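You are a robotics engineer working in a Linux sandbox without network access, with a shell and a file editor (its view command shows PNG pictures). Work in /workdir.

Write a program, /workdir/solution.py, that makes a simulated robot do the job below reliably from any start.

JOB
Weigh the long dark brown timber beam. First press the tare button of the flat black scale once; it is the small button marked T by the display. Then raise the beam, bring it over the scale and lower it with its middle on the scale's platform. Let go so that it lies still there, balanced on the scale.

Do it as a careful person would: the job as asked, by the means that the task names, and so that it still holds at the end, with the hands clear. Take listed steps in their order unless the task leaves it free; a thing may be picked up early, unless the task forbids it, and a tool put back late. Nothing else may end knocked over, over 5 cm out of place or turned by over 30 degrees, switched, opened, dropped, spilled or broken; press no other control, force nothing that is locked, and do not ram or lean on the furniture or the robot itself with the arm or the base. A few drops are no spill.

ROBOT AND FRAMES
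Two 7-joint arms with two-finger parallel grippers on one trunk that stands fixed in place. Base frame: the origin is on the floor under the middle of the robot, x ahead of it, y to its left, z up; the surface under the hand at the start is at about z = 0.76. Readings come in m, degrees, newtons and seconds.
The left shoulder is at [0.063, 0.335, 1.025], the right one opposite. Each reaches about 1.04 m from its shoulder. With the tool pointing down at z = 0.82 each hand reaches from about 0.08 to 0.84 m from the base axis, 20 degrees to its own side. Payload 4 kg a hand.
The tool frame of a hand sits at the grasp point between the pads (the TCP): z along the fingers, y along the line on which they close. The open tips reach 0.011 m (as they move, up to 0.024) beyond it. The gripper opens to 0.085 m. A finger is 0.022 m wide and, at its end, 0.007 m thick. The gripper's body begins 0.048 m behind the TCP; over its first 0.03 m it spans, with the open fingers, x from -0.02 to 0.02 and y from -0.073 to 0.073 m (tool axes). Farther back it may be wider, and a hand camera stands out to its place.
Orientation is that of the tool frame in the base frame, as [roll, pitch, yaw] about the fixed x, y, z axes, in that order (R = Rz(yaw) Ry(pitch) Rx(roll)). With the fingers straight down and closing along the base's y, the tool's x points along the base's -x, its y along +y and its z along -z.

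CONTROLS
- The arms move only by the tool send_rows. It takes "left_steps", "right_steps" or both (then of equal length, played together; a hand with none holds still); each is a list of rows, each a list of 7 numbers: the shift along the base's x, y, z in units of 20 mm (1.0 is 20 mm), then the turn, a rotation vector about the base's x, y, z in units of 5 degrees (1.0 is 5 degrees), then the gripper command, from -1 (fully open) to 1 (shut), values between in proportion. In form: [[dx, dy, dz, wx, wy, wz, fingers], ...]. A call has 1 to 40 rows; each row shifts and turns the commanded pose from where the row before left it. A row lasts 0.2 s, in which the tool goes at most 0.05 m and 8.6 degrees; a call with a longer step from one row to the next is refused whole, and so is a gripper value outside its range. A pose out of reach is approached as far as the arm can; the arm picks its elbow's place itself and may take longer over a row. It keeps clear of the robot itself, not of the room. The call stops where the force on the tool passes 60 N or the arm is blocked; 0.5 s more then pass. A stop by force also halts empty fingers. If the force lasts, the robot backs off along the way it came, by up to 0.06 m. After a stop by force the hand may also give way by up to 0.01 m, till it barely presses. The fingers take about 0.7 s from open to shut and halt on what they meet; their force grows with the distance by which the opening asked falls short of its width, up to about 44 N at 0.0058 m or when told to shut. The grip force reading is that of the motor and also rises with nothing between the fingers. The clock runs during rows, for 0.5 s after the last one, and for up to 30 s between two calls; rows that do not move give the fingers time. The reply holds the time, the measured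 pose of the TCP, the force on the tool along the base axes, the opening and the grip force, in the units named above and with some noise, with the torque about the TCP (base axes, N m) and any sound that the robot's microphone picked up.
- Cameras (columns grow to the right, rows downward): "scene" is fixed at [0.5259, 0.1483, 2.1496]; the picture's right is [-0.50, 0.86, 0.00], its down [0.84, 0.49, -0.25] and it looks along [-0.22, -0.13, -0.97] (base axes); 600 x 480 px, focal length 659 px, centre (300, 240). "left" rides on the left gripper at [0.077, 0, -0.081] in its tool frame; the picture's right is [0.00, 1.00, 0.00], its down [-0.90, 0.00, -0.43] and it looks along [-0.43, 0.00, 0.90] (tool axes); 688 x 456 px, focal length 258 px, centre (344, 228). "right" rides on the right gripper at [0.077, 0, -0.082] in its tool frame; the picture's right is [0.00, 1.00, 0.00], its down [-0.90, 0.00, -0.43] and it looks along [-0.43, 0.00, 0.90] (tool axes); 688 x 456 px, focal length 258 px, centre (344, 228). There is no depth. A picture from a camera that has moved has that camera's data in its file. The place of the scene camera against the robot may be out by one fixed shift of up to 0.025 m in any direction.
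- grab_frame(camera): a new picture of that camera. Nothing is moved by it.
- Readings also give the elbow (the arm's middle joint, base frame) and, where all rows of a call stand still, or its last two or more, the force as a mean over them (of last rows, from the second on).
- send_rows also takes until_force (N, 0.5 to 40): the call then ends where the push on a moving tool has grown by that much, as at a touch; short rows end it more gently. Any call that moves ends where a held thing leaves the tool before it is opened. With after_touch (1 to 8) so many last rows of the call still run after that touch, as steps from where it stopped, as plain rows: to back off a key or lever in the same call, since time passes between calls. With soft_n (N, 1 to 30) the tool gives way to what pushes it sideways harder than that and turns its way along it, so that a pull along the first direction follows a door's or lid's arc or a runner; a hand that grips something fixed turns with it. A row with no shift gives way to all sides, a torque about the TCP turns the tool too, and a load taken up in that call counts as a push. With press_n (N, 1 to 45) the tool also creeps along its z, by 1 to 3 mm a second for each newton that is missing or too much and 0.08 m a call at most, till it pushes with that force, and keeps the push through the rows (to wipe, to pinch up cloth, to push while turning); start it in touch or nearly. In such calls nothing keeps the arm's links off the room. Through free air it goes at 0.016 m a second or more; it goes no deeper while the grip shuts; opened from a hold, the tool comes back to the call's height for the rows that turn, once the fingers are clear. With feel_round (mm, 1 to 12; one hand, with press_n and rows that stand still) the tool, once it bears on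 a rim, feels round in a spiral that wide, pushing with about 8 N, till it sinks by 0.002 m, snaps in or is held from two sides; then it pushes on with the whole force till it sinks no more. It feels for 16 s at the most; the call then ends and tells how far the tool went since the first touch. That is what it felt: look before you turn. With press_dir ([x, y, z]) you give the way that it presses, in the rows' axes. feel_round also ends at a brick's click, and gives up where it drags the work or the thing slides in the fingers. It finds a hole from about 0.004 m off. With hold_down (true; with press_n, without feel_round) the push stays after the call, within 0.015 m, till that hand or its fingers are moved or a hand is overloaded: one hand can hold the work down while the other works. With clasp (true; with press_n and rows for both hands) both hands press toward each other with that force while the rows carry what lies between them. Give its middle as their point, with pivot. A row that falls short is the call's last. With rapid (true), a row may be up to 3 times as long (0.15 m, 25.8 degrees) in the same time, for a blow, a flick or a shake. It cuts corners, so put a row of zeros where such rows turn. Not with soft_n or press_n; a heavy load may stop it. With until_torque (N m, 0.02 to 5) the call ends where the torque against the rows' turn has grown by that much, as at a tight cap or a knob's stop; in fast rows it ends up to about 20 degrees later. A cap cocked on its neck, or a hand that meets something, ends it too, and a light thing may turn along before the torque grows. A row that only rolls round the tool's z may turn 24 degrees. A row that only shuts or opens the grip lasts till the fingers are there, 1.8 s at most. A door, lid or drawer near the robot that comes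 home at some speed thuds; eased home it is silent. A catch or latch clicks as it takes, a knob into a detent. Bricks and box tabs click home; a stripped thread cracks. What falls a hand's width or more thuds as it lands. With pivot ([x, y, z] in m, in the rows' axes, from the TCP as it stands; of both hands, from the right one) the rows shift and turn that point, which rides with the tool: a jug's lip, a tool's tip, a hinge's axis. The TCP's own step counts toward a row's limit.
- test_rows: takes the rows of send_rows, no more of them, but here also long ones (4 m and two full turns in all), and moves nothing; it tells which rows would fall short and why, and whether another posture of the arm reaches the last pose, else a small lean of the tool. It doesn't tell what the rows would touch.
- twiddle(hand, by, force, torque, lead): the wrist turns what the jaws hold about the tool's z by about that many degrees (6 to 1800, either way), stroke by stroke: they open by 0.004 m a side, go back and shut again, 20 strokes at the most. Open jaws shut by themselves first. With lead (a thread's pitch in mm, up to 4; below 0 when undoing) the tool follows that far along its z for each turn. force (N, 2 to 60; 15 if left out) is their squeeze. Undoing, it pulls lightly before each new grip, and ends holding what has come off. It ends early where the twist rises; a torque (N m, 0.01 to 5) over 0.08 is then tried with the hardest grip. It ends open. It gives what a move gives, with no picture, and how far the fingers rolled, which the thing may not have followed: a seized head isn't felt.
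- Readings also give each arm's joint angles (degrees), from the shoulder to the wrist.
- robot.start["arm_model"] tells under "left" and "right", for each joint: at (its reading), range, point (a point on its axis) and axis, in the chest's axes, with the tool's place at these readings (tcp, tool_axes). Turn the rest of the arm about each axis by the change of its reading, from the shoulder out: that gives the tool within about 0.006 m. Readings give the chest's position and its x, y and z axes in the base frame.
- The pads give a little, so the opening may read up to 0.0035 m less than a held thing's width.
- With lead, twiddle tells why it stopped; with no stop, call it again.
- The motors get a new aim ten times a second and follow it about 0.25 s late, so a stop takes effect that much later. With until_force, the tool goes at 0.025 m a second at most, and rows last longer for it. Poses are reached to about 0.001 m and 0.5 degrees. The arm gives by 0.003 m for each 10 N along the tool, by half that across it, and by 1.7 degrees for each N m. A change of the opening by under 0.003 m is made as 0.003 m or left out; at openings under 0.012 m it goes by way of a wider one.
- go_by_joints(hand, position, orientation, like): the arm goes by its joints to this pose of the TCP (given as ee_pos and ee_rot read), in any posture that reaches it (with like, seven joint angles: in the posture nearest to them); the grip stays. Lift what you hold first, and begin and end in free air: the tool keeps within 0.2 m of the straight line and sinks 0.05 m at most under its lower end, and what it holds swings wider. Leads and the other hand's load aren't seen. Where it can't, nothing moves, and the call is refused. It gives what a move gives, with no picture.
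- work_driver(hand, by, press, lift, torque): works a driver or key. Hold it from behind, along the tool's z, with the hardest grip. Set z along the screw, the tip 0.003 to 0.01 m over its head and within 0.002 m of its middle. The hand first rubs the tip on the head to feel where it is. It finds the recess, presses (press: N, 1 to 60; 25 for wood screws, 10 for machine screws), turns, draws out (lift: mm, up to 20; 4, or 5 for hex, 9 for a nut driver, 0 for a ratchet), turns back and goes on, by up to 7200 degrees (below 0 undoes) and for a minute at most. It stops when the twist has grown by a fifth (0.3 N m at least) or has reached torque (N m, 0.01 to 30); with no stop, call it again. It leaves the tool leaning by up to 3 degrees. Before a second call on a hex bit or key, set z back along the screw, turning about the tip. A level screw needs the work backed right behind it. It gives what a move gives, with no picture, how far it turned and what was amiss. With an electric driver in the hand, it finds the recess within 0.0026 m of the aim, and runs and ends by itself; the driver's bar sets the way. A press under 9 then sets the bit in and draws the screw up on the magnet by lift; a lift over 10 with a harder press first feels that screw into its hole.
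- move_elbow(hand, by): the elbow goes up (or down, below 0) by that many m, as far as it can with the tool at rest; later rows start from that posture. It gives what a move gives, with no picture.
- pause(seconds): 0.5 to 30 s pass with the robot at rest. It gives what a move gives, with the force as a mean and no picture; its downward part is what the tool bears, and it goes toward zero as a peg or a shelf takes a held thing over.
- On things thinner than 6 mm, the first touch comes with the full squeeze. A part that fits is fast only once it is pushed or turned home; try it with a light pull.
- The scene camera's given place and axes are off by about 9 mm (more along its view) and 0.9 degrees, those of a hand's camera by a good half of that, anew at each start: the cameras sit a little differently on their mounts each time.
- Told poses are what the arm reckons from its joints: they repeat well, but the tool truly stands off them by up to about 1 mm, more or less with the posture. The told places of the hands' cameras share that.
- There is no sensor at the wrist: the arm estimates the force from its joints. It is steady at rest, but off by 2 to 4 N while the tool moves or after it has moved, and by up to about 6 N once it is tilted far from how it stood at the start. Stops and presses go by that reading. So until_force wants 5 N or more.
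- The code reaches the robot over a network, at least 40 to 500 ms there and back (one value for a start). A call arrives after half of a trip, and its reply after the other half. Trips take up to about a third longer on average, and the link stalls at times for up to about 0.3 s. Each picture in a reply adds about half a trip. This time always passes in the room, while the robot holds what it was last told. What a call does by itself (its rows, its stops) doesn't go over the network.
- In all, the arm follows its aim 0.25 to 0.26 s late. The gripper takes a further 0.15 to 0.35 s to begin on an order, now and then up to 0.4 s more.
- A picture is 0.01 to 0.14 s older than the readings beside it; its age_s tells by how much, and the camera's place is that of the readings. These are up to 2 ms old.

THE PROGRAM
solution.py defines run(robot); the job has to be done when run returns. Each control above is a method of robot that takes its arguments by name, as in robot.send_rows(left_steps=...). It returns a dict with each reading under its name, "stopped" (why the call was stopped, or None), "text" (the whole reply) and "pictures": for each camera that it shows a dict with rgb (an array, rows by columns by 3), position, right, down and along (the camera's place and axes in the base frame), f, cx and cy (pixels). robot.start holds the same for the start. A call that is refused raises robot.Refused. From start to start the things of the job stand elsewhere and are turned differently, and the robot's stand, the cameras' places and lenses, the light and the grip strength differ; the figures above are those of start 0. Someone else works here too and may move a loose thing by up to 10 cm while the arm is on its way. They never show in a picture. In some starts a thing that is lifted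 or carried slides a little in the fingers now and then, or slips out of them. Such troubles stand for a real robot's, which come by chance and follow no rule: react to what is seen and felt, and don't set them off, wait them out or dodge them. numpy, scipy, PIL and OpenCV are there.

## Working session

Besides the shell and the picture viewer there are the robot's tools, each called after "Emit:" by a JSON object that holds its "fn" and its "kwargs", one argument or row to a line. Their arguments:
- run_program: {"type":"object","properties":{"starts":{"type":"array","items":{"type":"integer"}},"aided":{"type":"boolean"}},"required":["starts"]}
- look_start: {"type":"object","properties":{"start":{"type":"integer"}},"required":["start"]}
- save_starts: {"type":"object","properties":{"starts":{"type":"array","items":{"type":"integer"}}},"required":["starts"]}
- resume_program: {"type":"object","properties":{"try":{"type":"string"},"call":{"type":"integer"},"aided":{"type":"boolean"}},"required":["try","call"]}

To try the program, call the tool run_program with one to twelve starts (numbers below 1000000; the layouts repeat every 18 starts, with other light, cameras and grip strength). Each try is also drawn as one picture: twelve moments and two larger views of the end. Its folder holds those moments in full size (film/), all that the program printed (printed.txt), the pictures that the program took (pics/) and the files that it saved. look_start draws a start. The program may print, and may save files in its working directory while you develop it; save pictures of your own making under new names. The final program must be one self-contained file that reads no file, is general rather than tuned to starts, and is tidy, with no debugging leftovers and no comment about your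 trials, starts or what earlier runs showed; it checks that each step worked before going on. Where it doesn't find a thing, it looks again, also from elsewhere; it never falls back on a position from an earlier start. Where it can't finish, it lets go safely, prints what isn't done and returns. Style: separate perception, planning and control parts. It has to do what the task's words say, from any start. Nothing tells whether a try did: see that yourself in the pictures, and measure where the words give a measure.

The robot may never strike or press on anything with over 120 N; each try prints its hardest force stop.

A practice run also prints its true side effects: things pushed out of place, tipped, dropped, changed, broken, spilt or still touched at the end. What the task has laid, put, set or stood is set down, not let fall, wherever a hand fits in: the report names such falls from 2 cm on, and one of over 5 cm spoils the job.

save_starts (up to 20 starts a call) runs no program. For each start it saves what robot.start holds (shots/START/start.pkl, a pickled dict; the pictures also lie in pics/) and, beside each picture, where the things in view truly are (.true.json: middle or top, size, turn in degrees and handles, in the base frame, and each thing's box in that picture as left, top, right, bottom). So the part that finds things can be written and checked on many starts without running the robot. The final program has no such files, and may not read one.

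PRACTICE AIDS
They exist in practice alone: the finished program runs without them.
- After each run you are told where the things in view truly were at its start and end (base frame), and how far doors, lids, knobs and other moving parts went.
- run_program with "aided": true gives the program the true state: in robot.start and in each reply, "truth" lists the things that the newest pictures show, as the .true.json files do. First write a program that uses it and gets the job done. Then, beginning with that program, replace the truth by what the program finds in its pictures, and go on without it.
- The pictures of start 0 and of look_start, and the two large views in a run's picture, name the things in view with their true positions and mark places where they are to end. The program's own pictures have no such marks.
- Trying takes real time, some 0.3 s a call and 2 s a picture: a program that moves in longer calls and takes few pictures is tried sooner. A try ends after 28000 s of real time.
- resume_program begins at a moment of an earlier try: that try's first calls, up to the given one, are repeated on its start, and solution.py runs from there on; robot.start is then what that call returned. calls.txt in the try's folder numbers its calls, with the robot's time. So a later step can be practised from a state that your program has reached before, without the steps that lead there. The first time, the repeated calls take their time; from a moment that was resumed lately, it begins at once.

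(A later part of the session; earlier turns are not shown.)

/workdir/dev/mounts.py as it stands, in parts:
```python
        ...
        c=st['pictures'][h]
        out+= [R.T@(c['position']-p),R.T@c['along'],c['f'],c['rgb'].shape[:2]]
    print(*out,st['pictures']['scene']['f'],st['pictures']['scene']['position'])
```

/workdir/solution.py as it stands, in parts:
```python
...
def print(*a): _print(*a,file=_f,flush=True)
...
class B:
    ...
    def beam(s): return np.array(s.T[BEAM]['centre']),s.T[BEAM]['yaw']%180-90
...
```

View /workdir/dev/g.png

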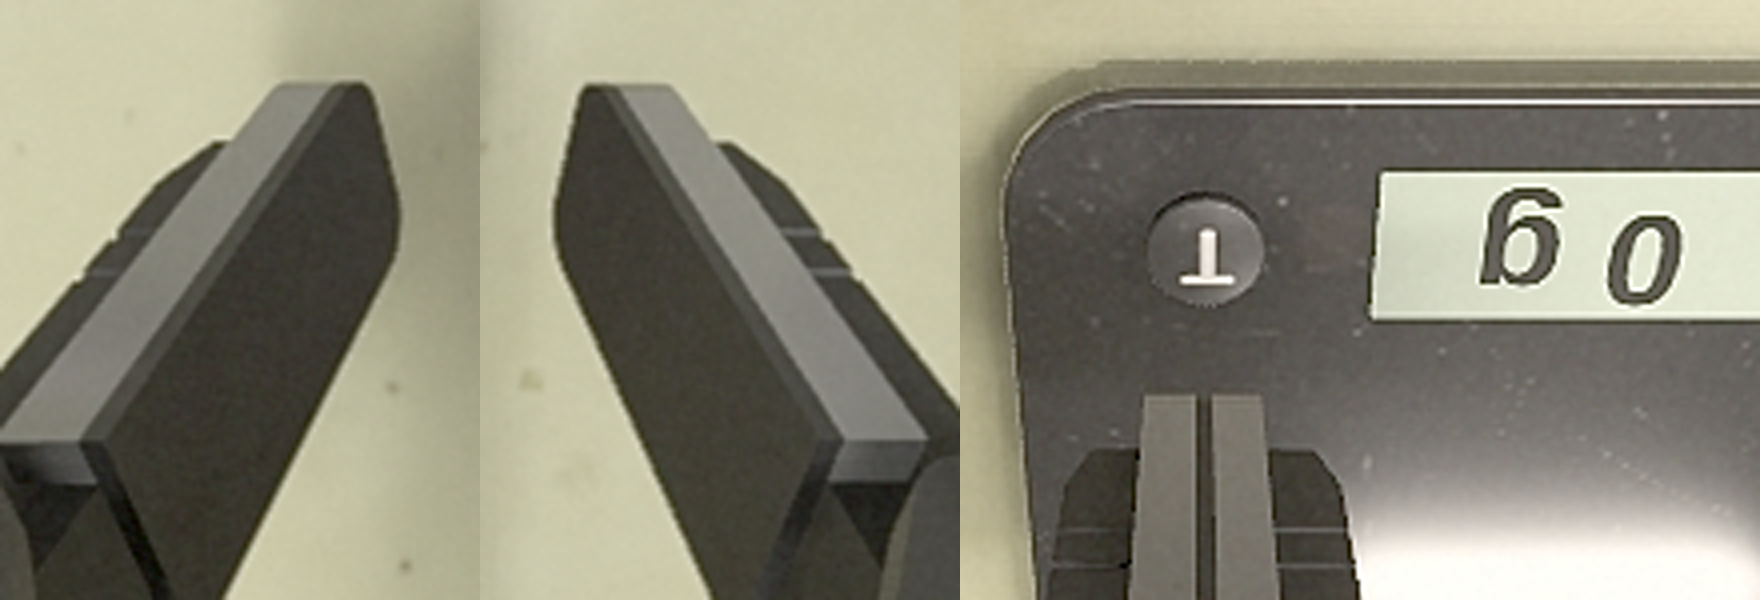

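```bash
cd /workdir && mkdir -p src && cat > src/a_head.py <<'E'
"""Weigh the timber beam: tare the scale, then lay the beam across its platform.

The right hand presses the tare button and afterwards watches; the left hand carries the beam.
The file has four parts: perception, planning, control, and the job that joins them.
Lengths are in metres, angles in degrees and forces in newtons, in the base frame unless noted.
"""
from dataclasses import dataclass, replace

import cv2
import numpy as np
from scipy.ndimage import map_coordinates
from scipy.spatial.transform import Rotation

BENCH_Z = 0.76
UP = np.array([0.0, 0.0, 1.0])

BEAM_SIZE = np.array([0.507, 0.062, 0.040])

# The scale's own frame sits in its middle, with x pointing away from the display.
SCALE_SIZE = np.array([0.220, 0.170, 0.018])
SCALE_CORNER_RADIUS = 0.02
PLATFORM_ON_SCALE = np.array([0.018, 0.0, 0.009])
BUTTON_ON_SCALE = np.array([-0.086, -0.055, 0.012])
BUTTON_RADIUS = 0.0095

FULL_OPENING = 0.085
OPEN_TIP_REACH = 0.011
SHUT_TIP_REACH = 0.024
PAD_SIZE = np.array([0.022, 0.0075, 0.0375])
TCP_TO_WRIST = 0.31


def turn(axis, degrees):
    return Rotation.from_euler(axis, degrees, degrees=True).as_matrix()


def wrap(degrees, period=360.0):
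    return (degrees + period / 2) % period - period / 2


@dataclass(frozen=True)
class Pose:
    """Place and orientation of a tool or a thing."""
    position: np.ndarray
    rotation: np.ndarray

    @classmethod
    def lying(cls, x, y, z, yaw=0.0, pitch=0.0):
        return cls(np.array([x, y, z], float), turn("z", yaw) @ turn("y", pitch))

    @property
    def yaw(self):
        return np.degrees(np.arctan2(self.rotation[1, 0], self.rotation[0, 0]))

    @property
    def pitch(self):
        return -np.degrees(np.arcsin(np.clip(self.rotation[2, 0], -1, 1)))

    def to_base(self, points):
        return np.asarray(points) @ self.rotation.T + self.position

    def to_local(self, points):
        return (np.asarray(points) - self.position) @ self.rotation

    def compose(self, local):
        return Pose(self.to_base(local.position), self.rotation @ local.rotation)

    def inverse(self):
        return Pose(self.to_local(np.zeros(3)), self.rotation.T)

    def shifted(self, shift):
        return Pose(self.position + shift, self.rotation)

    def at_height(self, z):
        return self.shifted((z - self.position[2]) * UP)

    def turned(self, degrees):
        return Pose(self.position, turn("z", degrees) @ self.rotation)


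def level_distance(a, b):
    return float(np.linalg.norm((np.asarray(a) - b)[:2]))


E
cat > src/b_perc.py <<'E'
# ----------------------------------------------------------------------------------------------
# Perception
# ----------------------------------------------------------------------------------------------

SEARCH_AREA = ((0.22, 0.85), (-0.75, 0.85))
SEARCH_CELL = 0.005


def box_corners(xs, ys, zs):
    return np.array([[x, y, z] for x in xs for y in ys for z in zs])


def rounded_rectangle(length, width, radius, facets):
    """Counter-clockwise outline, centred on the origin."""
    points = []
    for quarter, signs in enumerate([(1, 1), (-1, 1), (-1, -1), (1, -1)]):
        centre = np.multiply(signs, (length / 2 - radius, width / 2 - radius))
        for angle in np.radians(90 * quarter + np.linspace(0, 90, facets + 1)):
            points.append(centre + radius * np.array([np.cos(angle), np.sin(angle)]))
    return np.array(points)


@dataclass(frozen=True)
class Edges:
    """Points on the edges of a convex solid, with the edge's direction and its two faces' normals."""
    points: np.ndarray
    tangents: np.ndarray
    faces_a: np.ndarray
    faces_b: np.ndarray

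    @classmethod
    def of_prism(cls, outline, height, spacing):
        ring = np.c_[outline, np.zeros(len(outline))]
        sides = np.roll(ring, -1, axis=0) - ring
        normals = np.cross(sides, UP) / np.linalg.norm(sides, axis=1, keepdims=True)
        rows = []
        for i, corner in enumerate(ring):
            for start, span, other in ((corner + UP * height / 2, sides[i], UP),
                                       (corner - UP * height / 2, sides[i], -UP),
                                       (corner - UP * height / 2, UP * height, normals[i - 1])):
                length = np.linalg.norm(span)
                count = max(1, round(length / spacing))
                rows += [(start + span * (k + 0.5) / count, span / length, normals[i], other)
                         for k in range(count)]
        return cls(*np.transpose(rows, (1, 0, 2)))

    def _arrays(self):
        return self.points, self.tangents, self.faces_a, self.faces_b

    def placed(self, pose):
        return Edges(pose.to_base(self.points), *(a @ pose.rotation.T for a in self._arrays()[1:]))

    def subset(self, keep):
        return Edges(*(a[keep] for a in self._arrays()))

    def joined(self, other):
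        return Edges(*(np.vstack(pair) for pair in zip(self._arrays(), other._arrays())))


def open_pad_edges():
    """The inner sides and tips of both open finger pads, in the tool frame."""
    width, thickness, length = PAD_SIZE
    pad = Edges.of_prism(rounded_rectangle(width, length, 0.005, 3), thickness, 0.001)
    both = []
    for side in (1, -1):
        middle = np.array([0.0, side * (FULL_OPENING + thickness) / 2, OPEN_TIP_REACH - length / 2])
        edges = pad.placed(Pose(middle, turn("x", 90)))
        inner = side * edges.points[:, 1] < FULL_OPENING / 2 + thickness - 0.001
        both.append(edges.subset(inner & (edges.points[:, 2] > -0.018)))
    return both[0].joined(both[1])


BEAM_OUTLINE = np.array([(1, 1), (-1, 1), (-1, -1), (1, -1)]) * BEAM_SIZE[:2] / 2
BEAM_EDGES = Edges.of_prism(BEAM_OUTLINE, BEAM_SIZE[2], 0.004)
SCALE_EDGES = Edges.of_prism(rounded_rectangle(*SCALE_SIZE[:2], SCALE_CORNER_RADIUS, 4),
                             SCALE_SIZE[2], 0.004)
PAD_EDGES = open_pad_edges()


def finger_hulls(tool, opening):
    """Corner sets that enclose the fingers and the palm of a hand."""
    tip = np.interp(opening, [0.0, 0.06, FULL_OPENING], [SHUT_TIP_REACH, 0.019, OPEN_TIP_REACH]) + 0.002
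    inner = opening / 2 - 0.002
    hulls = [box_corners((-0.04, 0.022), (-0.05, 0.05), (-0.08, -0.046))]
    for side in (1, -1):
        pad = box_corners((-0.013, 0.013), (side * inner, side * (inner + 0.018)), (tip, tip - 0.04))
        links = box_corners((-0.021, 0.021), (side * (inner - 0.004), side * (inner + 0.034)), (tip - 0.04,))
        root = box_corners((-0.021, 0.021), (side * 0.005, side * 0.076), (-0.075,))
        hulls += [pad, np.vstack([links, root])]
    return [tool.to_base(hull) for hull in hulls]


def wrist_hulls(tool):
    """Corner sets that enclose the camera and the wrist of a hand."""
    return [tool.to_base(box_corners((0.0, 0.105), (-0.022, 0.022), (-0.125, -0.065))),
            tool.to_base(box_corners((-0.05, 0.075), (-0.05, 0.05), (-TCP_TO_WRIST - 0.05, -0.08)))]


def beam_hull(beam, margin=0.006):
    half = BEAM_SIZE / 2 + margin
    return beam.to_base(box_corners(*zip(-half, half)))


class View:
    """A picture with its camera, what is hidden in it, and how much each pixel looks like the bench."""

    def __init__(self, picture, camera, hulls=(), bench_colour=None):
        self.camera = camera
        self.focal = picture["f"]
        self.centre = np.array([picture["cx"], picture["cy"]]) - 0.5
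        self.rgb = cv2.GaussianBlur(np.asarray(picture["rgb"], np.float32), (0, 0), 0.8)
        self.clear = np.ones(self.rgb.shape[:2], np.uint8)
        for hull in hulls:
            self.hide(hull)
        self.bench_colour = self._commonest_colour() if bench_colour is None else bench_colour
        balanced = self.rgb / self.bench_colour
        red, green = balanced[..., 0], balanced[..., 1]
        self.light = balanced.mean(axis=2)
        self.bench = self.light - 2.5 * np.ptp(balanced, axis=2)
        self.redness = (red - green) / (red + green + 0.1)

    def _commonest_colour(self):
        """The bench covers most of the strip in front of the robot."""
        x, y = np.meshgrid(np.arange(0.35, 0.62, 0.005), np.arange(-0.45, 0.55, 0.005))
        pixels = self.project(np.stack([x, y, np.full_like(x, BENCH_Z)], axis=-1).reshape(-1, 3))
        columns, rows = np.round(pixels[self.sees(pixels)]).astype(int).T
        colours = self.rgb[rows, columns]
        brightness = colours.sum(axis=1)
        return np.median(colours[brightness >= np.percentile(brightness, 40)], axis=0)

    def project(self, points):
        """Pixels of the points; those behind the lens land far outside the picture."""
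        local = self.camera.to_local(points)
        return self.centre + self.focal * local[..., :2] / np.maximum(local[..., 2:], 0.005)

    def hide(self, hull):
        ahead = hull[self.camera.to_local(hull)[:, 2] > 0.005]
        if len(ahead) >= 3:
            cv2.fillConvexPoly(self.clear, cv2.convexHull(np.round(self.project(ahead)).astype(np.int32)), 0)

    def sees(self, pixels):
        return self.sample(self.clear, pixels, order=0) > 0

    @staticmethod
    def sample(layer, pixels, order=1):
        return map_coordinates(layer, [pixels[..., 1], pixels[..., 0]], order=order, cval=0)

    def flatten(self, layer, pose, xs, ys):
        """The layer as seen on a grid in the pose's xy plane, and which cells of it are in sight."""
        x, y = np.meshgrid(xs, ys, indexing="ij")
        pixels = self.project(pose.to_base(np.stack([x, y, np.zeros_like(x)], axis=-1)))
        return self.sample(layer, pixels), self.sees(pixels)


@dataclass(frozen=True)
class Fit:
    """A pose fitted to a picture, with the share of the visible outline that agrees with it."""
    pose: Pose
    support: float
    count: int
    spread: np.ndarray


def visible_outline(view, edges, pose):
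    """The edge points that bound the solid in the picture, their pixels and outward directions."""
    placed = edges.placed(pose)
    to_camera = view.camera.position - placed.points
    bounding = (placed.faces_a * to_camera).sum(axis=1) * (placed.faces_b * to_camera).sum(axis=1) < 0
    pixels = view.project(placed.points)
    along = view.project(placed.points + 1e-4 * placed.tangents) - pixels
    along /= np.linalg.norm(along, axis=1, keepdims=True) + 1e-12
    outward = along[:, ::-1] * (1, -1)
    bulge = view.project(placed.points + 1e-4 * (placed.faces_a + placed.faces_b)) - pixels
    outward *= np.sign((outward * bulge).sum(axis=1, keepdims=True))
    keep = bounding & view.sees(pixels - 3 * outward) & view.sees(pixels + 3 * outward)
    return edges.points[keep], pixels[keep], outward[keep]


def steps_to_background(view, layer, pixels, outward, reach):
    """How far along each outward direction the dark thing gives way to a bright ground; NaN if nowhere."""
    offsets = np.arange(-reach - 3, reach + 4)
    line = pixels[:, None] + offsets[None, :, None] * outward[:, None]
    across = (outward[:, ::-1] * (1, -1))[:, None]
    profile = np.mean([view.sample(layer, line + k * across) for k in (-1, 0, 1)], axis=0)
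    seen = view.sees(line)
    slope = profile[:, 2:] - profile[:, :-2]
    inside, outside = profile[:, :-6], profile[:, 6:]
    plausible = seen[:, :-6] & seen[:, 6:] & (outside - inside > 0.22) & (inside < 0.7 * outside)
    score = slope[:, 2:-2] * plausible * (1 - 0.5 * (offsets[3:-3] / reach) ** 2)
    index, best = np.arange(len(pixels)), score.argmax(axis=1)
    before, peak, after = (slope[index, best + k] for k in (1, 2, 3))
    fraction = np.clip(0.5 * (before - after) / np.minimum(before - 2 * peak + after, -1e-6), -1, 1)
    return np.where(score[index, best] > 0.06, best - reach + fraction, np.nan)


def fit_outline(view, layer, edges, guess, freedom, reaches=(16, 12, 8, 5, 4, 3)):
    """Move a solid till its outline lies on the picture's edges.

    freedom tells how far x, y, z, yaw and pitch may plausibly lie from the guess.
    """
    start = np.r_[guess.position, guess.yaw, guess.pitch]
    freedom = np.asarray(freedom, float)
    change = np.zeros(5)

    def pose_at(amounts):
        return Pose.lying(*(start + amounts * freedom))

    for reach in reaches:
        points, pixels, outward = visible_outline(view, edges, pose_at(change))
        if len(points) < 12:
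            return None
        steps = steps_to_background(view, layer, pixels, outward, reach)
        found = np.isfinite(steps)
        if found.sum() < 12:
            return None
        slopes = np.stack([((view.project(pose_at(change + 1e-3 * unit).to_base(points)) - pixels)
                            * outward).sum(axis=1) / 1e-3 for unit in np.eye(5)], axis=1)[found]
        update = np.zeros(5)
        for tolerance in np.geomspace(reach, max(1.0, reach / 4), 6):
            misses = steps[found] - slopes @ update
            weights = 0.1 / (1 + (misses / tolerance) ** 2) ** 2
            information = slopes.T @ (slopes * weights[:, None]) + np.eye(5)
            update = np.linalg.solve(information, slopes.T @ (weights * steps[found]) - change)
        change += update
    agreeing = int((np.abs(steps[found] - slopes @ update) < 1.5).sum())
    spread = np.linalg.inv(information)[:3, :3] * np.outer(freedom[:3], freedom[:3])
    return Fit(pose_at(change), agreeing / len(points), agreeing, spread)


def camera_pose(picture):
    return Pose(np.array(picture["position"], float),
                np.column_stack([picture["right"], picture["down"], picture["along"]]))


def mount_error(picture, tool, bench_colour):
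    """How far a hand's camera sits from its told place (tool axes), judged by the open pads; or None."""
    view = View(picture, tool.inverse().compose(camera_pose(picture)), bench_colour=bench_colour)
    guesses = [Pose.lying(*shift) for shift in box_corners(*[(-0.007, 0.007)] * 3)]
    fits = [fit_outline(view, view.light, PAD_EDGES, guess, (0.02, 0.02, 0.02, 1.0, 1.0)) for guess in guesses]
    best = max((fit for fit in fits if fit), key=lambda fit: fit.support, default=None)
    return -best.pose.position if best and best.support > 0.6 else None


def rectangle_candidates(view, likeness, size, count=3):
    """Poses at which a rectangle on the bench is filled with likeness and has bare bench around it."""
    xs, ys = (np.arange(*span, SEARCH_CELL) for span in SEARCH_AREA)
    plane = Pose.lying(0, 0, BENCH_Z + size[2])
    alike, seen = view.flatten(likeness.astype(np.float32), plane, xs, ys)
    bare = view.flatten((view.bench > 0.35).astype(np.float32), plane, xs, ys)[0]
    evidence = (alike - bare) * seen
    span = np.arange(-size[0] / 2 - 0.04, size[0] / 2 + 0.04 + SEARCH_CELL, SEARCH_CELL)
    x, y = np.meshgrid(span - span.mean(), span - span.mean(), indexing="ij")
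    found = []
    for yaw in range(0, 180, 3):
        cos, sin = np.cos(np.radians(yaw)), np.sin(np.radians(yaw))
        beyond = np.maximum(abs(x * cos + y * sin) - size[0] / 2, abs(y * cos - x * sin) - size[1] / 2)
        body, rim = beyond < 0, (beyond > 0) & (beyond < 0.03)
        kernel = (body / body.sum() - 0.6 * rim / rim.sum()).astype(np.float32)
        score = cv2.filter2D(evidence, -1, kernel, borderType=cv2.BORDER_CONSTANT)
        i, j = np.unravel_index(score.argmax(), score.shape)
        found.append((score[i, j], Pose.lying(xs[i], ys[j], BENCH_Z + size[2] / 2, yaw)))
    kept = []
    for score, pose in sorted(found, key=lambda item: -item[0]):
        if score > 0.4 and all(level_distance(pose.position, other.position) > 0.03
                               or abs(wrap(pose.yaw - other.yaw, 180)) > 10 for other in kept):
            kept.append(pose)
    return kept[:count]


def top_face(view, layer, pose, size):
    """Values of a layer over the visible top of a thing, and the share of the top that they cover."""
    top = pose.compose(Pose.lying(0, 0, size[2] / 2))
    values, seen = view.flatten(layer, top, *(np.linspace(-0.42, 0.42, 30) * side for side in size[:2]))
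    return values[seen], seen.mean()


def uncertainty(fit, axis):
    direction = fit.pose.rotation[:, axis]
    return float(np.sqrt(direction @ fit.spread @ direction))


def track_beam(view, guess, whole=True):
    """The beam near a guess, or None. Unless whole, its place along its length may stay as guessed."""
    fit = fit_outline(view, view.bench, BEAM_EDGES, guess, (0.02, 0.02, 0.01, 5.0, 2.0))
    if fit is None or fit.support < 0.45 or fit.count < 30 or uncertainty(fit, 1) > 0.004:
        return None
    redness, _ = top_face(view, view.redness, fit.pose, BEAM_SIZE)
    if redness.size == 0 or np.percentile(redness, 70) < 0.05 or (whole and uncertainty(fit, 0) > 0.006):
        return None
    return fit


def track_scale(view, guess):
    """The scale near a guess, or None."""
    fit = fit_outline(view, view.bench, SCALE_EDGES, guess, (0.02, 0.02, 0.003, 5.0, 0.1))
    if fit is None or fit.support < 0.5 or fit.count < 40 or max(uncertainty(fit, 0), uncertainty(fit, 1)) > 0.005:
        return None
    light, _ = top_face(view, view.light, fit.pose, SCALE_SIZE)
    return fit if light.size and np.percentile(light, 25) < 0.55 else None


def best_fit(fits):
    return max((fit for fit in fits if fit), key=lambda fit: fit.count * fit.support, default=None)


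def find_beam(view):
    brown = (view.bench < 0.3) * np.clip(0.3 + view.redness / 0.12, 0, 1) * (view.redness < 0.4)
    return best_fit(track_beam(view, guess) for guess in rectangle_candidates(view, brown, BEAM_SIZE))


def find_scale(view):
    """The scale's body; which of its ends bears the display is left open."""
    black = (view.bench < 0.3) * np.clip(1.6 - 1.5 * view.light, 0.3, 1) * (view.redness < 0.08)
    return best_fit(track_scale(view, guess) for guess in rectangle_candidates(view, black, SCALE_SIZE))


def find_button(view, scale):
    """Where the white T on its round button lies, if it shows by this end of the scale; else None."""
    cell = 0.0005
    span = np.arange(-0.024, 0.024 + cell / 2, cell)
    expected = scale.compose(Pose.lying(*BUTTON_ON_SCALE))
    patch, seen = view.flatten(view.light, expected, span, span)
    core = span[abs(span) < BUTTON_RADIUS * 0.8]
    x, y = np.meshgrid(core, core, indexing="ij")
    letter = ((abs(y) < 0.0011) & (abs(x) < 0.0048)) | ((abs(y) < 0.0042) & (abs(x - 0.0039) < 0.0009))
    pixel = np.linalg.norm(expected.position - view.camera.position) / view.focal
    template = cv2.GaussianBlur(letter.astype(np.float32), (0, 0), 1.1 * pixel / cell)
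    match = cv2.matchTemplate(patch, template, cv2.TM_CCOEFF_NORMED)
    i, j = np.unravel_index(match.argmax(), match.shape)
    window = np.s_[i:i + len(core), j:j + len(core)]
    contrast = patch[window][letter].mean() - patch[window][~letter].mean()
    if DEBUG: DEBUG.append((match[i, j], contrast, patch))
    if match[i, j] < 0.75 or contrast < 0.08 or seen[window].mean() < 0.8:
        return None
    return expected.to_base([span[i] - core[0], span[j] - core[0], 0.0])


DEBUG = []
E
cat > dev/data.py <<'E'
import pickle,glob,numpy as np,sys,time,cv2
sys.path.insert(0,'/workdir')
np.set_printoptions(precision=1,suppress=True,linewidth=200)
import types
S=types.ModuleType('S'); sys.modules['S']=S
exec(open('/workdir/src/a_head.py').read()+open('/workdir/src/b_perc.py').read(),S.__dict__)
from scipy.spatial.transform import Rotation as Ro
def tool(rd,h): return S.Pose(np.array(rd[h+'_ee_pos']),Ro.from_euler('xyz',rd[h+'_ee_rot'],degrees=True).as_matrix())
def logs():
    for f in sorted(glob.glob('/workdir/runs/00[45]_*/log.pkl')):
        yield f.split('/')[-2],pickle.load(open(f,'rb'))
def view(pic,rd,h,shift=np.zeros(3),bench=None,extra=[]):
    o='left' if h=='right' else 'right'
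    t=tool(rd,h)
    hulls=S.finger_hulls(t,rd[h+'_finger_gap'])+S.finger_hulls(tool(rd,o),rd[o+'_finger_gap'])+S.wrist_hulls(tool(rd,o))+extra
    return S.View(pic,S.camera_pose(pic).shifted(t.rotation@shift),hulls,bench)
def tpose(T,n):
    t=T[n]; return S.Pose.lying(*t['centre'],t['yaw']+(90 if n=='kitchen scale' else 0))
def draw(v,edges,pose,im=None,col=(0,0,255)):
    if im is None:
        im=np.ascontiguousarray(v.rgb[:,:,::-1]).astype(np.uint8); im[v.clear==0]=im[v.clear==0]//2+np.array([80,0,0],np.uint8)
    if pose is not None:
        _,px,_=S.visible_outline(v,edges,pose)
        for p in px: cv2.circle(im,(int(round(p[0])),int(round(p[1]))),1,col,-1)
    return im
E
cat > dev/t_cal.py <<'E'
from data import *
for name,log in logs():
    for h in('left','right'):
        out=[];bench=None
        for tag,rd,pics,T in log:
            if h in pics and tag in('start','survey','view','hover') and rd[h+'_finger_gap']>0.084:
                if bench is None: bench=view(pics[h],rd,h).bench_colour
                t=time.time(); e=S.mount_error(pics[h],tool(rd,h),bench)
                out.append(None if e is None else e*1000)
        print(name,h,bench.round(),*out[:6])
print(time.time()-t)
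E
cd dev && python3 t_cal.py
```

```text
004_start0 left [198. 192. 147.] [-1.7 -2.1  3.2] [-1.1 -1.8  3.1] [-1.8 -1.4  3.1] [-2.2 -1.3  3.1]
004_start0 right [173. 168. 125.] [-3.4 -0.8  3.5] [-3.2 -0.8  3.2] [-3.1 -0.9  3.7] [-2.4 -1.4  1.5] [-2.6 -0.6  2.7]
004_start1 left [186. 188. 141.] [-1.4 -1.2 -0.8] [-1.5 -1.  -1.1] [-1.4 -0.7 -0.5] [-2.5 -1.3 -0.2]
004_start1 right [198. 193. 141.] [ 3.2 -1.4 -6.9] [ 3.  -1.3 -6.8] [ 3.1 -1.6 -6.3] [ 3.8 -1.3 -7.2] [ 3.7 -1.5 -7.2]
004_start2 left [216. 214. 173.] [-4.1 -1.1 -2.6] [-4.3 -1.1 -3. ] [-4.1 -1.9 -2.7] [-4.1 -1.6 -3.5]
004_start2 right [210. 199. 149.] [-5.4 -0.5 20.8] [-5.4 -0.8 20.2] [-5.8 -0.7 20.7] [-5.7  0.2 19.2] [-5.6 -0.2 19.2]
004_start3 left [226. 223. 182.] [ 4.4 -1.5 -1.2] [ 4.4 -0.9 -3.1] [ 5.5 -0.7 -0.7] [ 5.8 -1.8 -0.7]
004_start3 right [238. 231. 185.] [-5.8 -1.   6.4] [-5.7 -1.1  6.1] [-5.7 -1.3  6.2] [-6.2 -0.8  5.5] [-6.1 -1.   5.9]
004_start4 left [200. 198. 153.] [0.6 3.9 0.1] [ 0.6  4.8 -0.5] [-0.1  3.1 -0.5] [-0.1  3.6 -0.3]
004_start4 right [181. 171. 129.] [-0.4 -6.7  1.1] [-0.7 -7.   1.2] [-0.6 -6.7  1.7] [-0.4 -6.6  0.7] [-0.2 -6.8  0.9]
004_start5 left [180. 176. 148.] [-5.1 -3.2 -0.4] [-4.7 -3.2 -0.4] None [-4.8 -2.4  0.4]
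004_start5 right [156. 150. 116.] [-5.   3.2  0.2] [-5.1  3.3  0.1] [-5.4  3.3  0.3] [-4.3  3.6 -0.2] [-4.3  3.2  0. ]
005_start10 left [181. 183. 142.] [-3.3  1.5  7.4] [-3.1  2.5  7.3] [-3.2  1.7  7.8] [-2.4  1.5  7.8]
005_start10 right [207. 204. 158.] [ 2.8  3.8 -8.7] [ 2.7  4.  -8.9] [ 2.6  3.8 -8.8] [ 3.   4.6 -8.9] [ 3.1  3.8 -8.8]
005_start13 left [202. 197. 147.] [ 3.4 -2.9 -9.9] [  3.3  -3.  -10.2] [  2.5  -3.8 -10.6] [  3.5  -4.  -10.4]
005_start13 right [187. 188. 147.] [ 0.4 -6.   7.4] [-0.  -6.   7.1] [-0.4 -5.6  7.1] [-0.4 -6.   7.5] [-0.2 -5.8  7.5]
005_start14 left [226. 223. 173.] [ 1.8 -4.4 -4.1] [ 1.9 -4.9 -4.3] [ 1.4 -4.  -4. ] [ 1.8 -4.  -3.1]
005_start14 right [221. 223. 180.] [-6.7  1.1  4.5] [-7.1  0.9  4.5] [-7.3  1.4  4.8] [-6.4  1.1  4.7] [-6.5  1.1  4. ]
005_start16 left [143. 146. 115.] [3.5 0.1 7.9] [3.3 0.3 8.6] [3.9 0.9 8.4] [3.9 1.1 8.6]
005_start16 right [158. 159. 126.] [ 5.1  0.7 -6.3] [ 5.5  0.2 -6.1] [ 5.5  0.6 -5.6] [ 5.   0.4 -6.3] [ 4.9  0.6 -5.9]
005_start7 left [198. 200. 158.] [-4.7 -1.5  2.7] [-4.5 -1.3  2.3] [-4.5 -2.7  2.5] [-5.2 -2.6  2.6]
005_start7 right [174. 168. 129.] [-1.9 -1.8  4.3] [-1.6 -2.   4.5] [-1.7 -1.5  4.8] [-1.8 -1.5  4.4] [-1.7 -1.6  4.7]
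005_start8 left [162. 164. 127.] [ 2.2 -4.9 -1.8] [ 2.7 -5.5 -2.3] [ 2.3 -3.9 -1.8] [ 2.4 -4.1 -1.9]
005_start8 right [164. 162. 123.] [0.2 1.8 5.5] [0.1 1.6 5.4] [0.8 2.  5.6] [0.3 1.7 5.3] [0.4 1.7 5.3]
0.08597397804260254
```

```bash
cd /workdir && python3 - <<'E'
s=open('src/b_perc.py').read()
s=s.replace('''def mount_error(picture, tool, bench_colour):
    """How far a hand's camera sits from its told place (tool axes), judged by the open pads; or None."""
    view = View(picture, tool.inverse().compose(camera_pose(picture)), bench_colour=bench_colour)''','''def mount_error(picture, mount, bench_colour):
    """How far a hand's camera sits from its told mount (tool axes), judged by the open pads; or None."""
    view = View(picture, mount, bench_colour=bench_colour)''')
open('src/b_perc.py','w').write(s)
s=open('dev/data.py').read()
s+='''
def calib(log,h,verbose=False):
    tag,rd,pics,T=log[0]; mount=tool(rd,h).inverse().compose(S.camera_pose(pics[h])); es=[];bench=None
    for tag,rd,pics,T in log[1:]:
        if h in pics and tag in('survey','view','hover') and rd[h+'_finger_gap']>0.084:
            if bench is None: bench=view(pics[h],rd,h).bench_colour
            e=S.mount_error(pics[h],mount,bench)
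            if e is not None: es.append(e)
    if verbose: print(h,np.median(es,0)*1000,np.ptp(es,axis=0)*1000,len(es))
    return np.median(es,0),bench
def err(fit,tp):
    if fit is None: return 'None'
    d=tp.to_local(fit.pose.position)*1000
    return '%5.1f %5.1f %5.1f y%5.1f p%5.1f s%.2f n%3d u%.1f'%(*d,S.wrap(fit.pose.yaw-tp.yaw,180),fit.pose.pitch,fit.support,fit.count,1000*S.uncertainty(fit,0))
'''
open('dev/data.py','w').write(s)
E
cat > dev/t_fit.py <<'E'
from data import *
import sys
sel=[tuple(a.split(':')) for a in sys.argv[1:]]
res={k:[] for k in sel}
for name,log in logs():
    C={h:calib(log,h) for h in('left','right')}
    for tag,rd,pics,T in log:
        for k in sel:
            t,h,what,mode=k
            if tag==t and h in pics:
                tb=tpose(T,'timber batten'); ts=tpose(T,'kitchen scale')
                v=view(pics[h],rd,h,*C[h],extra=[S.beam_hull(tb)] if what=='scale' and t!='survey' else [])
                tp=tb if what=='beam' else ts; t0=time.time()
                if mode=='find': f=S.find_beam(v) if what=='beam' else S.find_scale(v)
                else:
                    g=tp.shifted(np.array([0.005,-0.006,0.0])).turned(1)
                    f=S.track_beam(v,g,whole=False) if what=='beam' else S.track_scale(v,g)
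                res[k].append('%-12s %s t%.1f'%(name,err(f,tp),time.time()-t0))
for k in sel: print(k); print('\n'.join(res[k]))
E
cd dev && python3 t_fit.py survey:left:beam:find view:left:beam:find survey:right:scale:find hover:right:scale:track 2>&1 | cut -c5-
```

```text
rvey', 'left', 'beam', 'find')
start0     3.2   1.8  -2.4 y -0.1 p  0.3 s0.97 n277 u2.5 t0.2
start1    -1.1   1.3  -3.7 y  0.3 p -0.1 s0.93 n284 u2.3 t0.2
start2    -1.9  -1.8  -7.3 y -0.3 p  0.1 s0.95 n290 u2.6 t0.2
start3     3.8  -2.5  -5.5 y -1.2 p  0.5 s1.00 n306 u2.8 t0.2
start4    -5.2  -2.7  -4.4 y  0.5 p  1.7 s0.99 n304 u2.0 t0.2
start5   199.2   1.6  -9.3 y  0.5 p  0.8 s0.61 n172 u4.2 t0.2
start10    0.9   0.1  -5.9 y -0.2 p -0.3 s1.00 n306 u3.5 t0.2
start13    2.9   4.6  -5.6 y  0.5 p  0.0 s1.00 n306 u3.6 t0.2
start14   -3.4  -0.3  -4.1 y  0.4 p -0.7 s0.96 n274 u2.2 t0.2
start16    0.3   2.6  -7.1 y  0.7 p -1.5 s1.00 n306 u1.8 t0.2
start7     0.6  -0.8  -4.5 y  0.2 p -0.1 s1.00 n269 u3.0 t0.2
start8    -6.7  -0.4  -9.1 y -0.7 p  0.6 s0.99 n302 u3.0 t0.2
ew', 'left', 'beam', 'find')
start0    -0.4   3.9  -2.9 y  0.2 p -0.2 s0.95 n231 u3.5 t0.2
start1    -1.8   0.2  -1.9 y  0.3 p -0.2 s0.88 n203 u4.2 t0.2
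start2   None t0.2
start3     3.3  -0.5  -2.1 y -1.1 p -0.4 s1.00 n239 u3.3 t0.2
start4     0.8  -2.8  -3.5 y  1.0 p -0.1 s1.00 n240 u3.3 t0.2
start5     0.2   0.6  -5.1 y  0.4 p -0.3 s1.00 n225 u3.5 t0.2
start10   -3.0   0.7  -7.2 y -0.3 p  0.1 s1.00 n256 u3.3 t0.2
start13   -1.7   0.5  -3.2 y  0.5 p  0.1 s1.00 n220 u3.5 t0.2
start14   -0.7  -3.0  -4.2 y  0.1 p -0.1 s0.92 n212 u3.8 t0.2
start16   -2.3   0.6  -3.8 y  0.3 p -0.4 s1.00 n266 u3.2 t0.2
start7     2.4  -1.0  -5.8 y  0.2 p -0.0 s1.00 n238 u3.4 t0.2
start8     0.2  -1.3  -4.4 y -0.7 p  0.1 s1.00 n235 u3.3 t0.2
rvey', 'right', 'scale', 'find')
start0    -1.5  -2.6  -2.0 y  0.4 p  0.0 s1.00 n186 u0.5 t0.2
start1     2.0   2.8  -2.9 y  0.2 p  0.0 s1.00 n194 u0.6 t0.2
start2     0.3   0.5  -1.4 y -0.1 p  0.0 s0.95 n176 u0.5 t0.2
start3     4.5   2.1  -3.1 y -0.1 p -0.0 s1.00 n194 u0.6 t0.2
start4    -0.4  -0.6  -4.1 y -0.2 p  0.0 s1.00 n194 u0.6 t0.2
start5    -4.4   0.3  -2.9 y -0.2 p  0.0 s1.00 n186 u0.5 t0.2
start10    2.7   0.2  -3.1 y  0.1 p -0.0 s1.00 n180 u1.0 t0.2
start13    1.5  -0.3  -3.4 y  0.3 p  0.0 s1.00 n194 u0.6 t0.2
start14   -0.0  -1.0  -5.1 y -0.1 p  0.0 s1.00 n194 u0.6 t0.2
start16    3.8   1.1  -3.6 y  0.4 p  0.0 s1.00 n186 u0.9 t0.2
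start7    -0.7   2.2  -1.6 y  0.3 p  0.0 s0.99 n185 u0.5 t0.2
start8     3.7   0.3  -3.1 y  0.0 p  0.0 s1.00 n194 u1.0 t0.2
ver', 'right', 'scale', 'track')
start0     0.6   0.0  -3.3 y  0.2 p  0.0 s0.85 n136 u0.5 t0.0
start0    -1.8  -5.4  -0.2 y  0.1 p  0.0 s0.92 n179 u0.6 t0.0
start1     2.2   3.0  -1.7 y  0.1 p  0.0 s0.93 n150 u0.5 t0.0
start1     2.3  -0.4   0.4 y  0.4 p  0.0 s0.93 n180 u0.6 t0.0
start2     1.8   1.3  -1.2 y  0.0 p  0.0 s0.94 n149 u0.5 t0.0
start2     0.2  -1.8  -0.1 y -0.2 p  0.0 s0.94 n166 u0.5 t0.0
start3     5.3   1.7  -2.4 y -0.1 p  0.0 s0.82 n132 u0.9 t0.0
start3     4.7  -0.4  -0.7 y -0.5 p  0.0 s0.90 n175 u0.6 t0.0
start4     1.2   0.2  -3.5 y -0.4 p  0.0 s0.77 n124 u0.7 t0.0
start4    -1.0  -2.9  -0.7 y -0.2 p  0.0 s0.95 n184 u0.7 t0.0
start5     0.3   0.8  -3.5 y -0.2 p  0.0 s0.69 n111 u0.6 t0.0
start5    -4.0  -2.7   0.1 y -0.3 p  0.0 s0.95 n184 u0.6 t0.0
start10    1.9   0.7  -2.8 y  0.2 p  0.0 s0.96 n152 u0.6 t0.0
start10    0.4  -2.9  -0.1 y -0.1 p  0.0 s0.94 n183 u0.6 t0.0
start13    1.5   0.4  -2.9 y  0.4 p  0.0 s0.96 n156 u0.5 t0.0
start13    0.8  -3.3  -0.8 y  0.1 p  0.0 s0.93 n181 u0.6 t0.0
start14    2.3   0.0  -4.2 y -0.2 p  0.0 s0.85 n135 u0.7 t0.0
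start14   -1.0  -3.6  -1.3 y -0.5 p  0.0 s0.94 n183 u0.6 t0.0
start16    3.4   1.5  -2.3 y  0.2 p  0.0 s0.96 n153 u0.6 t0.0
start16    0.6  -2.5   0.0 y -0.1 p  0.0 s0.88 n171 u0.8 t0.0
start7     1.9   1.3  -2.2 y  0.1 p  0.0 s0.96 n154 u0.5 t0.0
start7    -0.4  -0.7   0.7 y -0.3 p  0.0 s0.95 n184 u0.6 t0.0
start8     2.9   0.4  -2.1 y  0.0 p  0.0 s0.96 n153 u0.5 t0.0
start8     1.0  -2.1  -0.2 y -0.1 p  0.0 s0.88 n168 u0.6 t0.0
```

```bash
cd /workdir && cat > dev/t_show.py <<'E'
from data import *
import sys
want=[tuple(a.split(':')) for a in sys.argv[1:]]; ims=[]
for name,log in logs():
    for k in want:
        if not name.endswith('start'+k[0]): continue
        _,t,h,what=k; C=calib(log,h)
        for tag,rd,pics,T in log:
            if tag==t and h in pics:
                tb=tpose(T,'timber batten'); ts=tpose(T,'kitchen scale')
                v=view(pics[h],rd,h,*C,extra=[S.beam_hull(tb)] if what=='scale' else [])
                E,tp=(S.BEAM_EDGES,tb) if what=='beam' else (S.SCALE_EDGES,ts)
                f=S.find_beam(v) if what=='beam' else S.track_scale(v,tp)
                im=draw(v,E,f.pose if f else None)
                ims.append(np.vstack([im,cv2.cvtColor(np.clip(v.bench*160+64,0,255).astype(np.uint8),cv2.COLOR_GRAY2BGR)])); break
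cv2.imwrite('/workdir/dev/g.png',cv2.resize(np.hstack(ims),None,fx=0.85,fy=0.85,interpolation=cv2.INTER_AREA))
E
cd dev && python3 t_show.py 5:survey:left:beam 2:view:left:beam 5:hover:right:scale
```

```text
(no output)
```

View /workdir/dev/g.png

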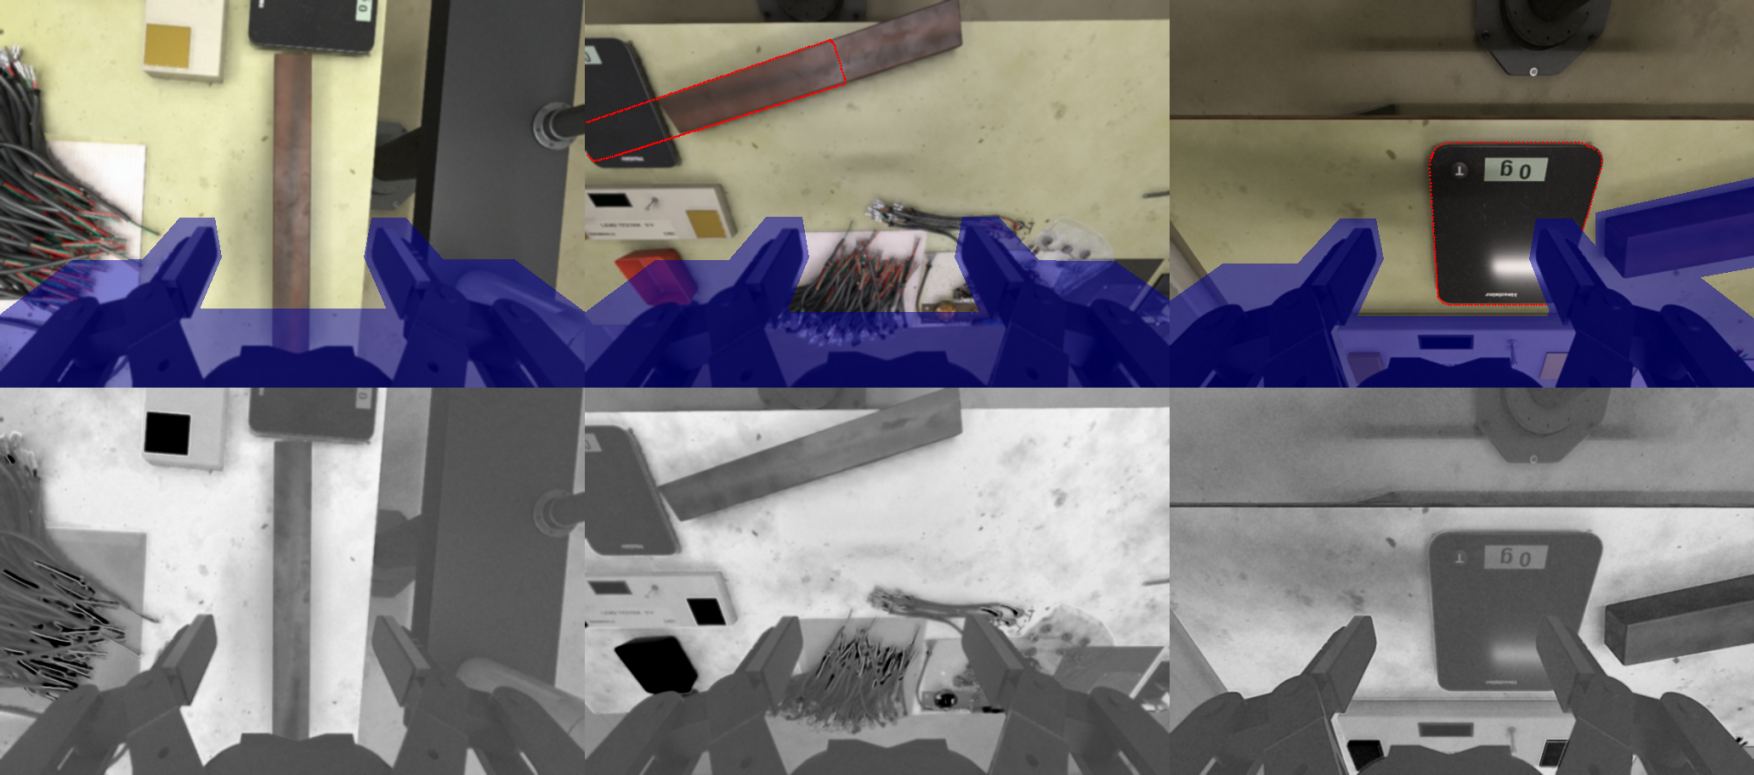

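```bash
cd /workdir && cat > dev/t_red.py <<'E'
from data import *
np.set_printoptions(precision=2,suppress=True,linewidth=200)
def seg(v,pose):
    top=pose.compose(S.Pose.lying(0,0,0.02))
    val,seen=v.flatten(v.redness,top,np.linspace(-.24,.24,64),np.linspace(-.026,.026,14))
    val=np.where(seen,val,np.nan).reshape(8,-1)
    return np.array([np.nanpercentile(r,75) if np.isfinite(r).sum()>20 else np.nan for r in val])
rows=[];sc=[];bb=[];bl=[]
for name,log in logs():
    C={h:calib(log,h) for h in('left','right')}
    for tag,rd,pics,T in log:
        for h in('left','right'):
            if h in pics and tag in('survey','view','hover','end','lift'):
                v=view(pics[h],rd,h,*C[h]); tb=tpose(T,'timber batten'); ts=tpose(T,'kitchen scale')
                s=seg(v,tb)
                if np.isfinite(s).any(): rows.append((np.nanmin(s),np.nanmedian(s),name,tag,h))
                if tag!='end':
                    r,_=S.top_face(v,v.redness,ts,S.SCALE_SIZE); b,_=S.top_face(v,v.bench,ts,S.SCALE_SIZE)
                    if r.size>300: sc.append((np.median(r),np.percentile(r,75),np.median(b),np.percentile(b,85)))
                b,_=S.top_face(v,v.bench,tb,S.BEAM_SIZE); l,_=S.top_face(v,v.light,tb,S.BEAM_SIZE)
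                if b.size>100: bb.append((np.median(b),np.percentile(b,90),np.percentile(l,90)))
rows.sort(); 
for r in rows[:8]: print('%.3f %.3f'%r[:2],*r[2:])
print(np.percentile([r[1] for r in rows],[0,10,50,100]))
print('scale red med,75, bench med,85',np.percentile(sc,[0,50,100],axis=0)); print('beam bench med, 90, light90',np.percentile(bb,[0,50,100],axis=0))
E
cd dev && python3 t_red.py
```

```text
0.059 0.089 004_start0 survey left
0.063 0.089 004_start5 end left
0.066 0.090 005_start7 survey left
0.068 0.087 004_start5 survey left
0.069 0.097 004_start1 view left
0.070 0.091 004_start2 view left
0.071 0.089 005_start8 end left
0.071 0.089 005_start7 end left
[0.09 0.09 0.11 0.13]
scale red med,75, bench med,85 [[-0.   -0.    0.08  0.09]
 [ 0.    0.    0.11  0.2 ]
 [ 0.01  0.01  0.14  0.42]]
beam bench med, 90, light90 [[0.08 0.17 0.38]
 [0.2  0.3  0.52]
 [0.33 0.41 0.69]]
```

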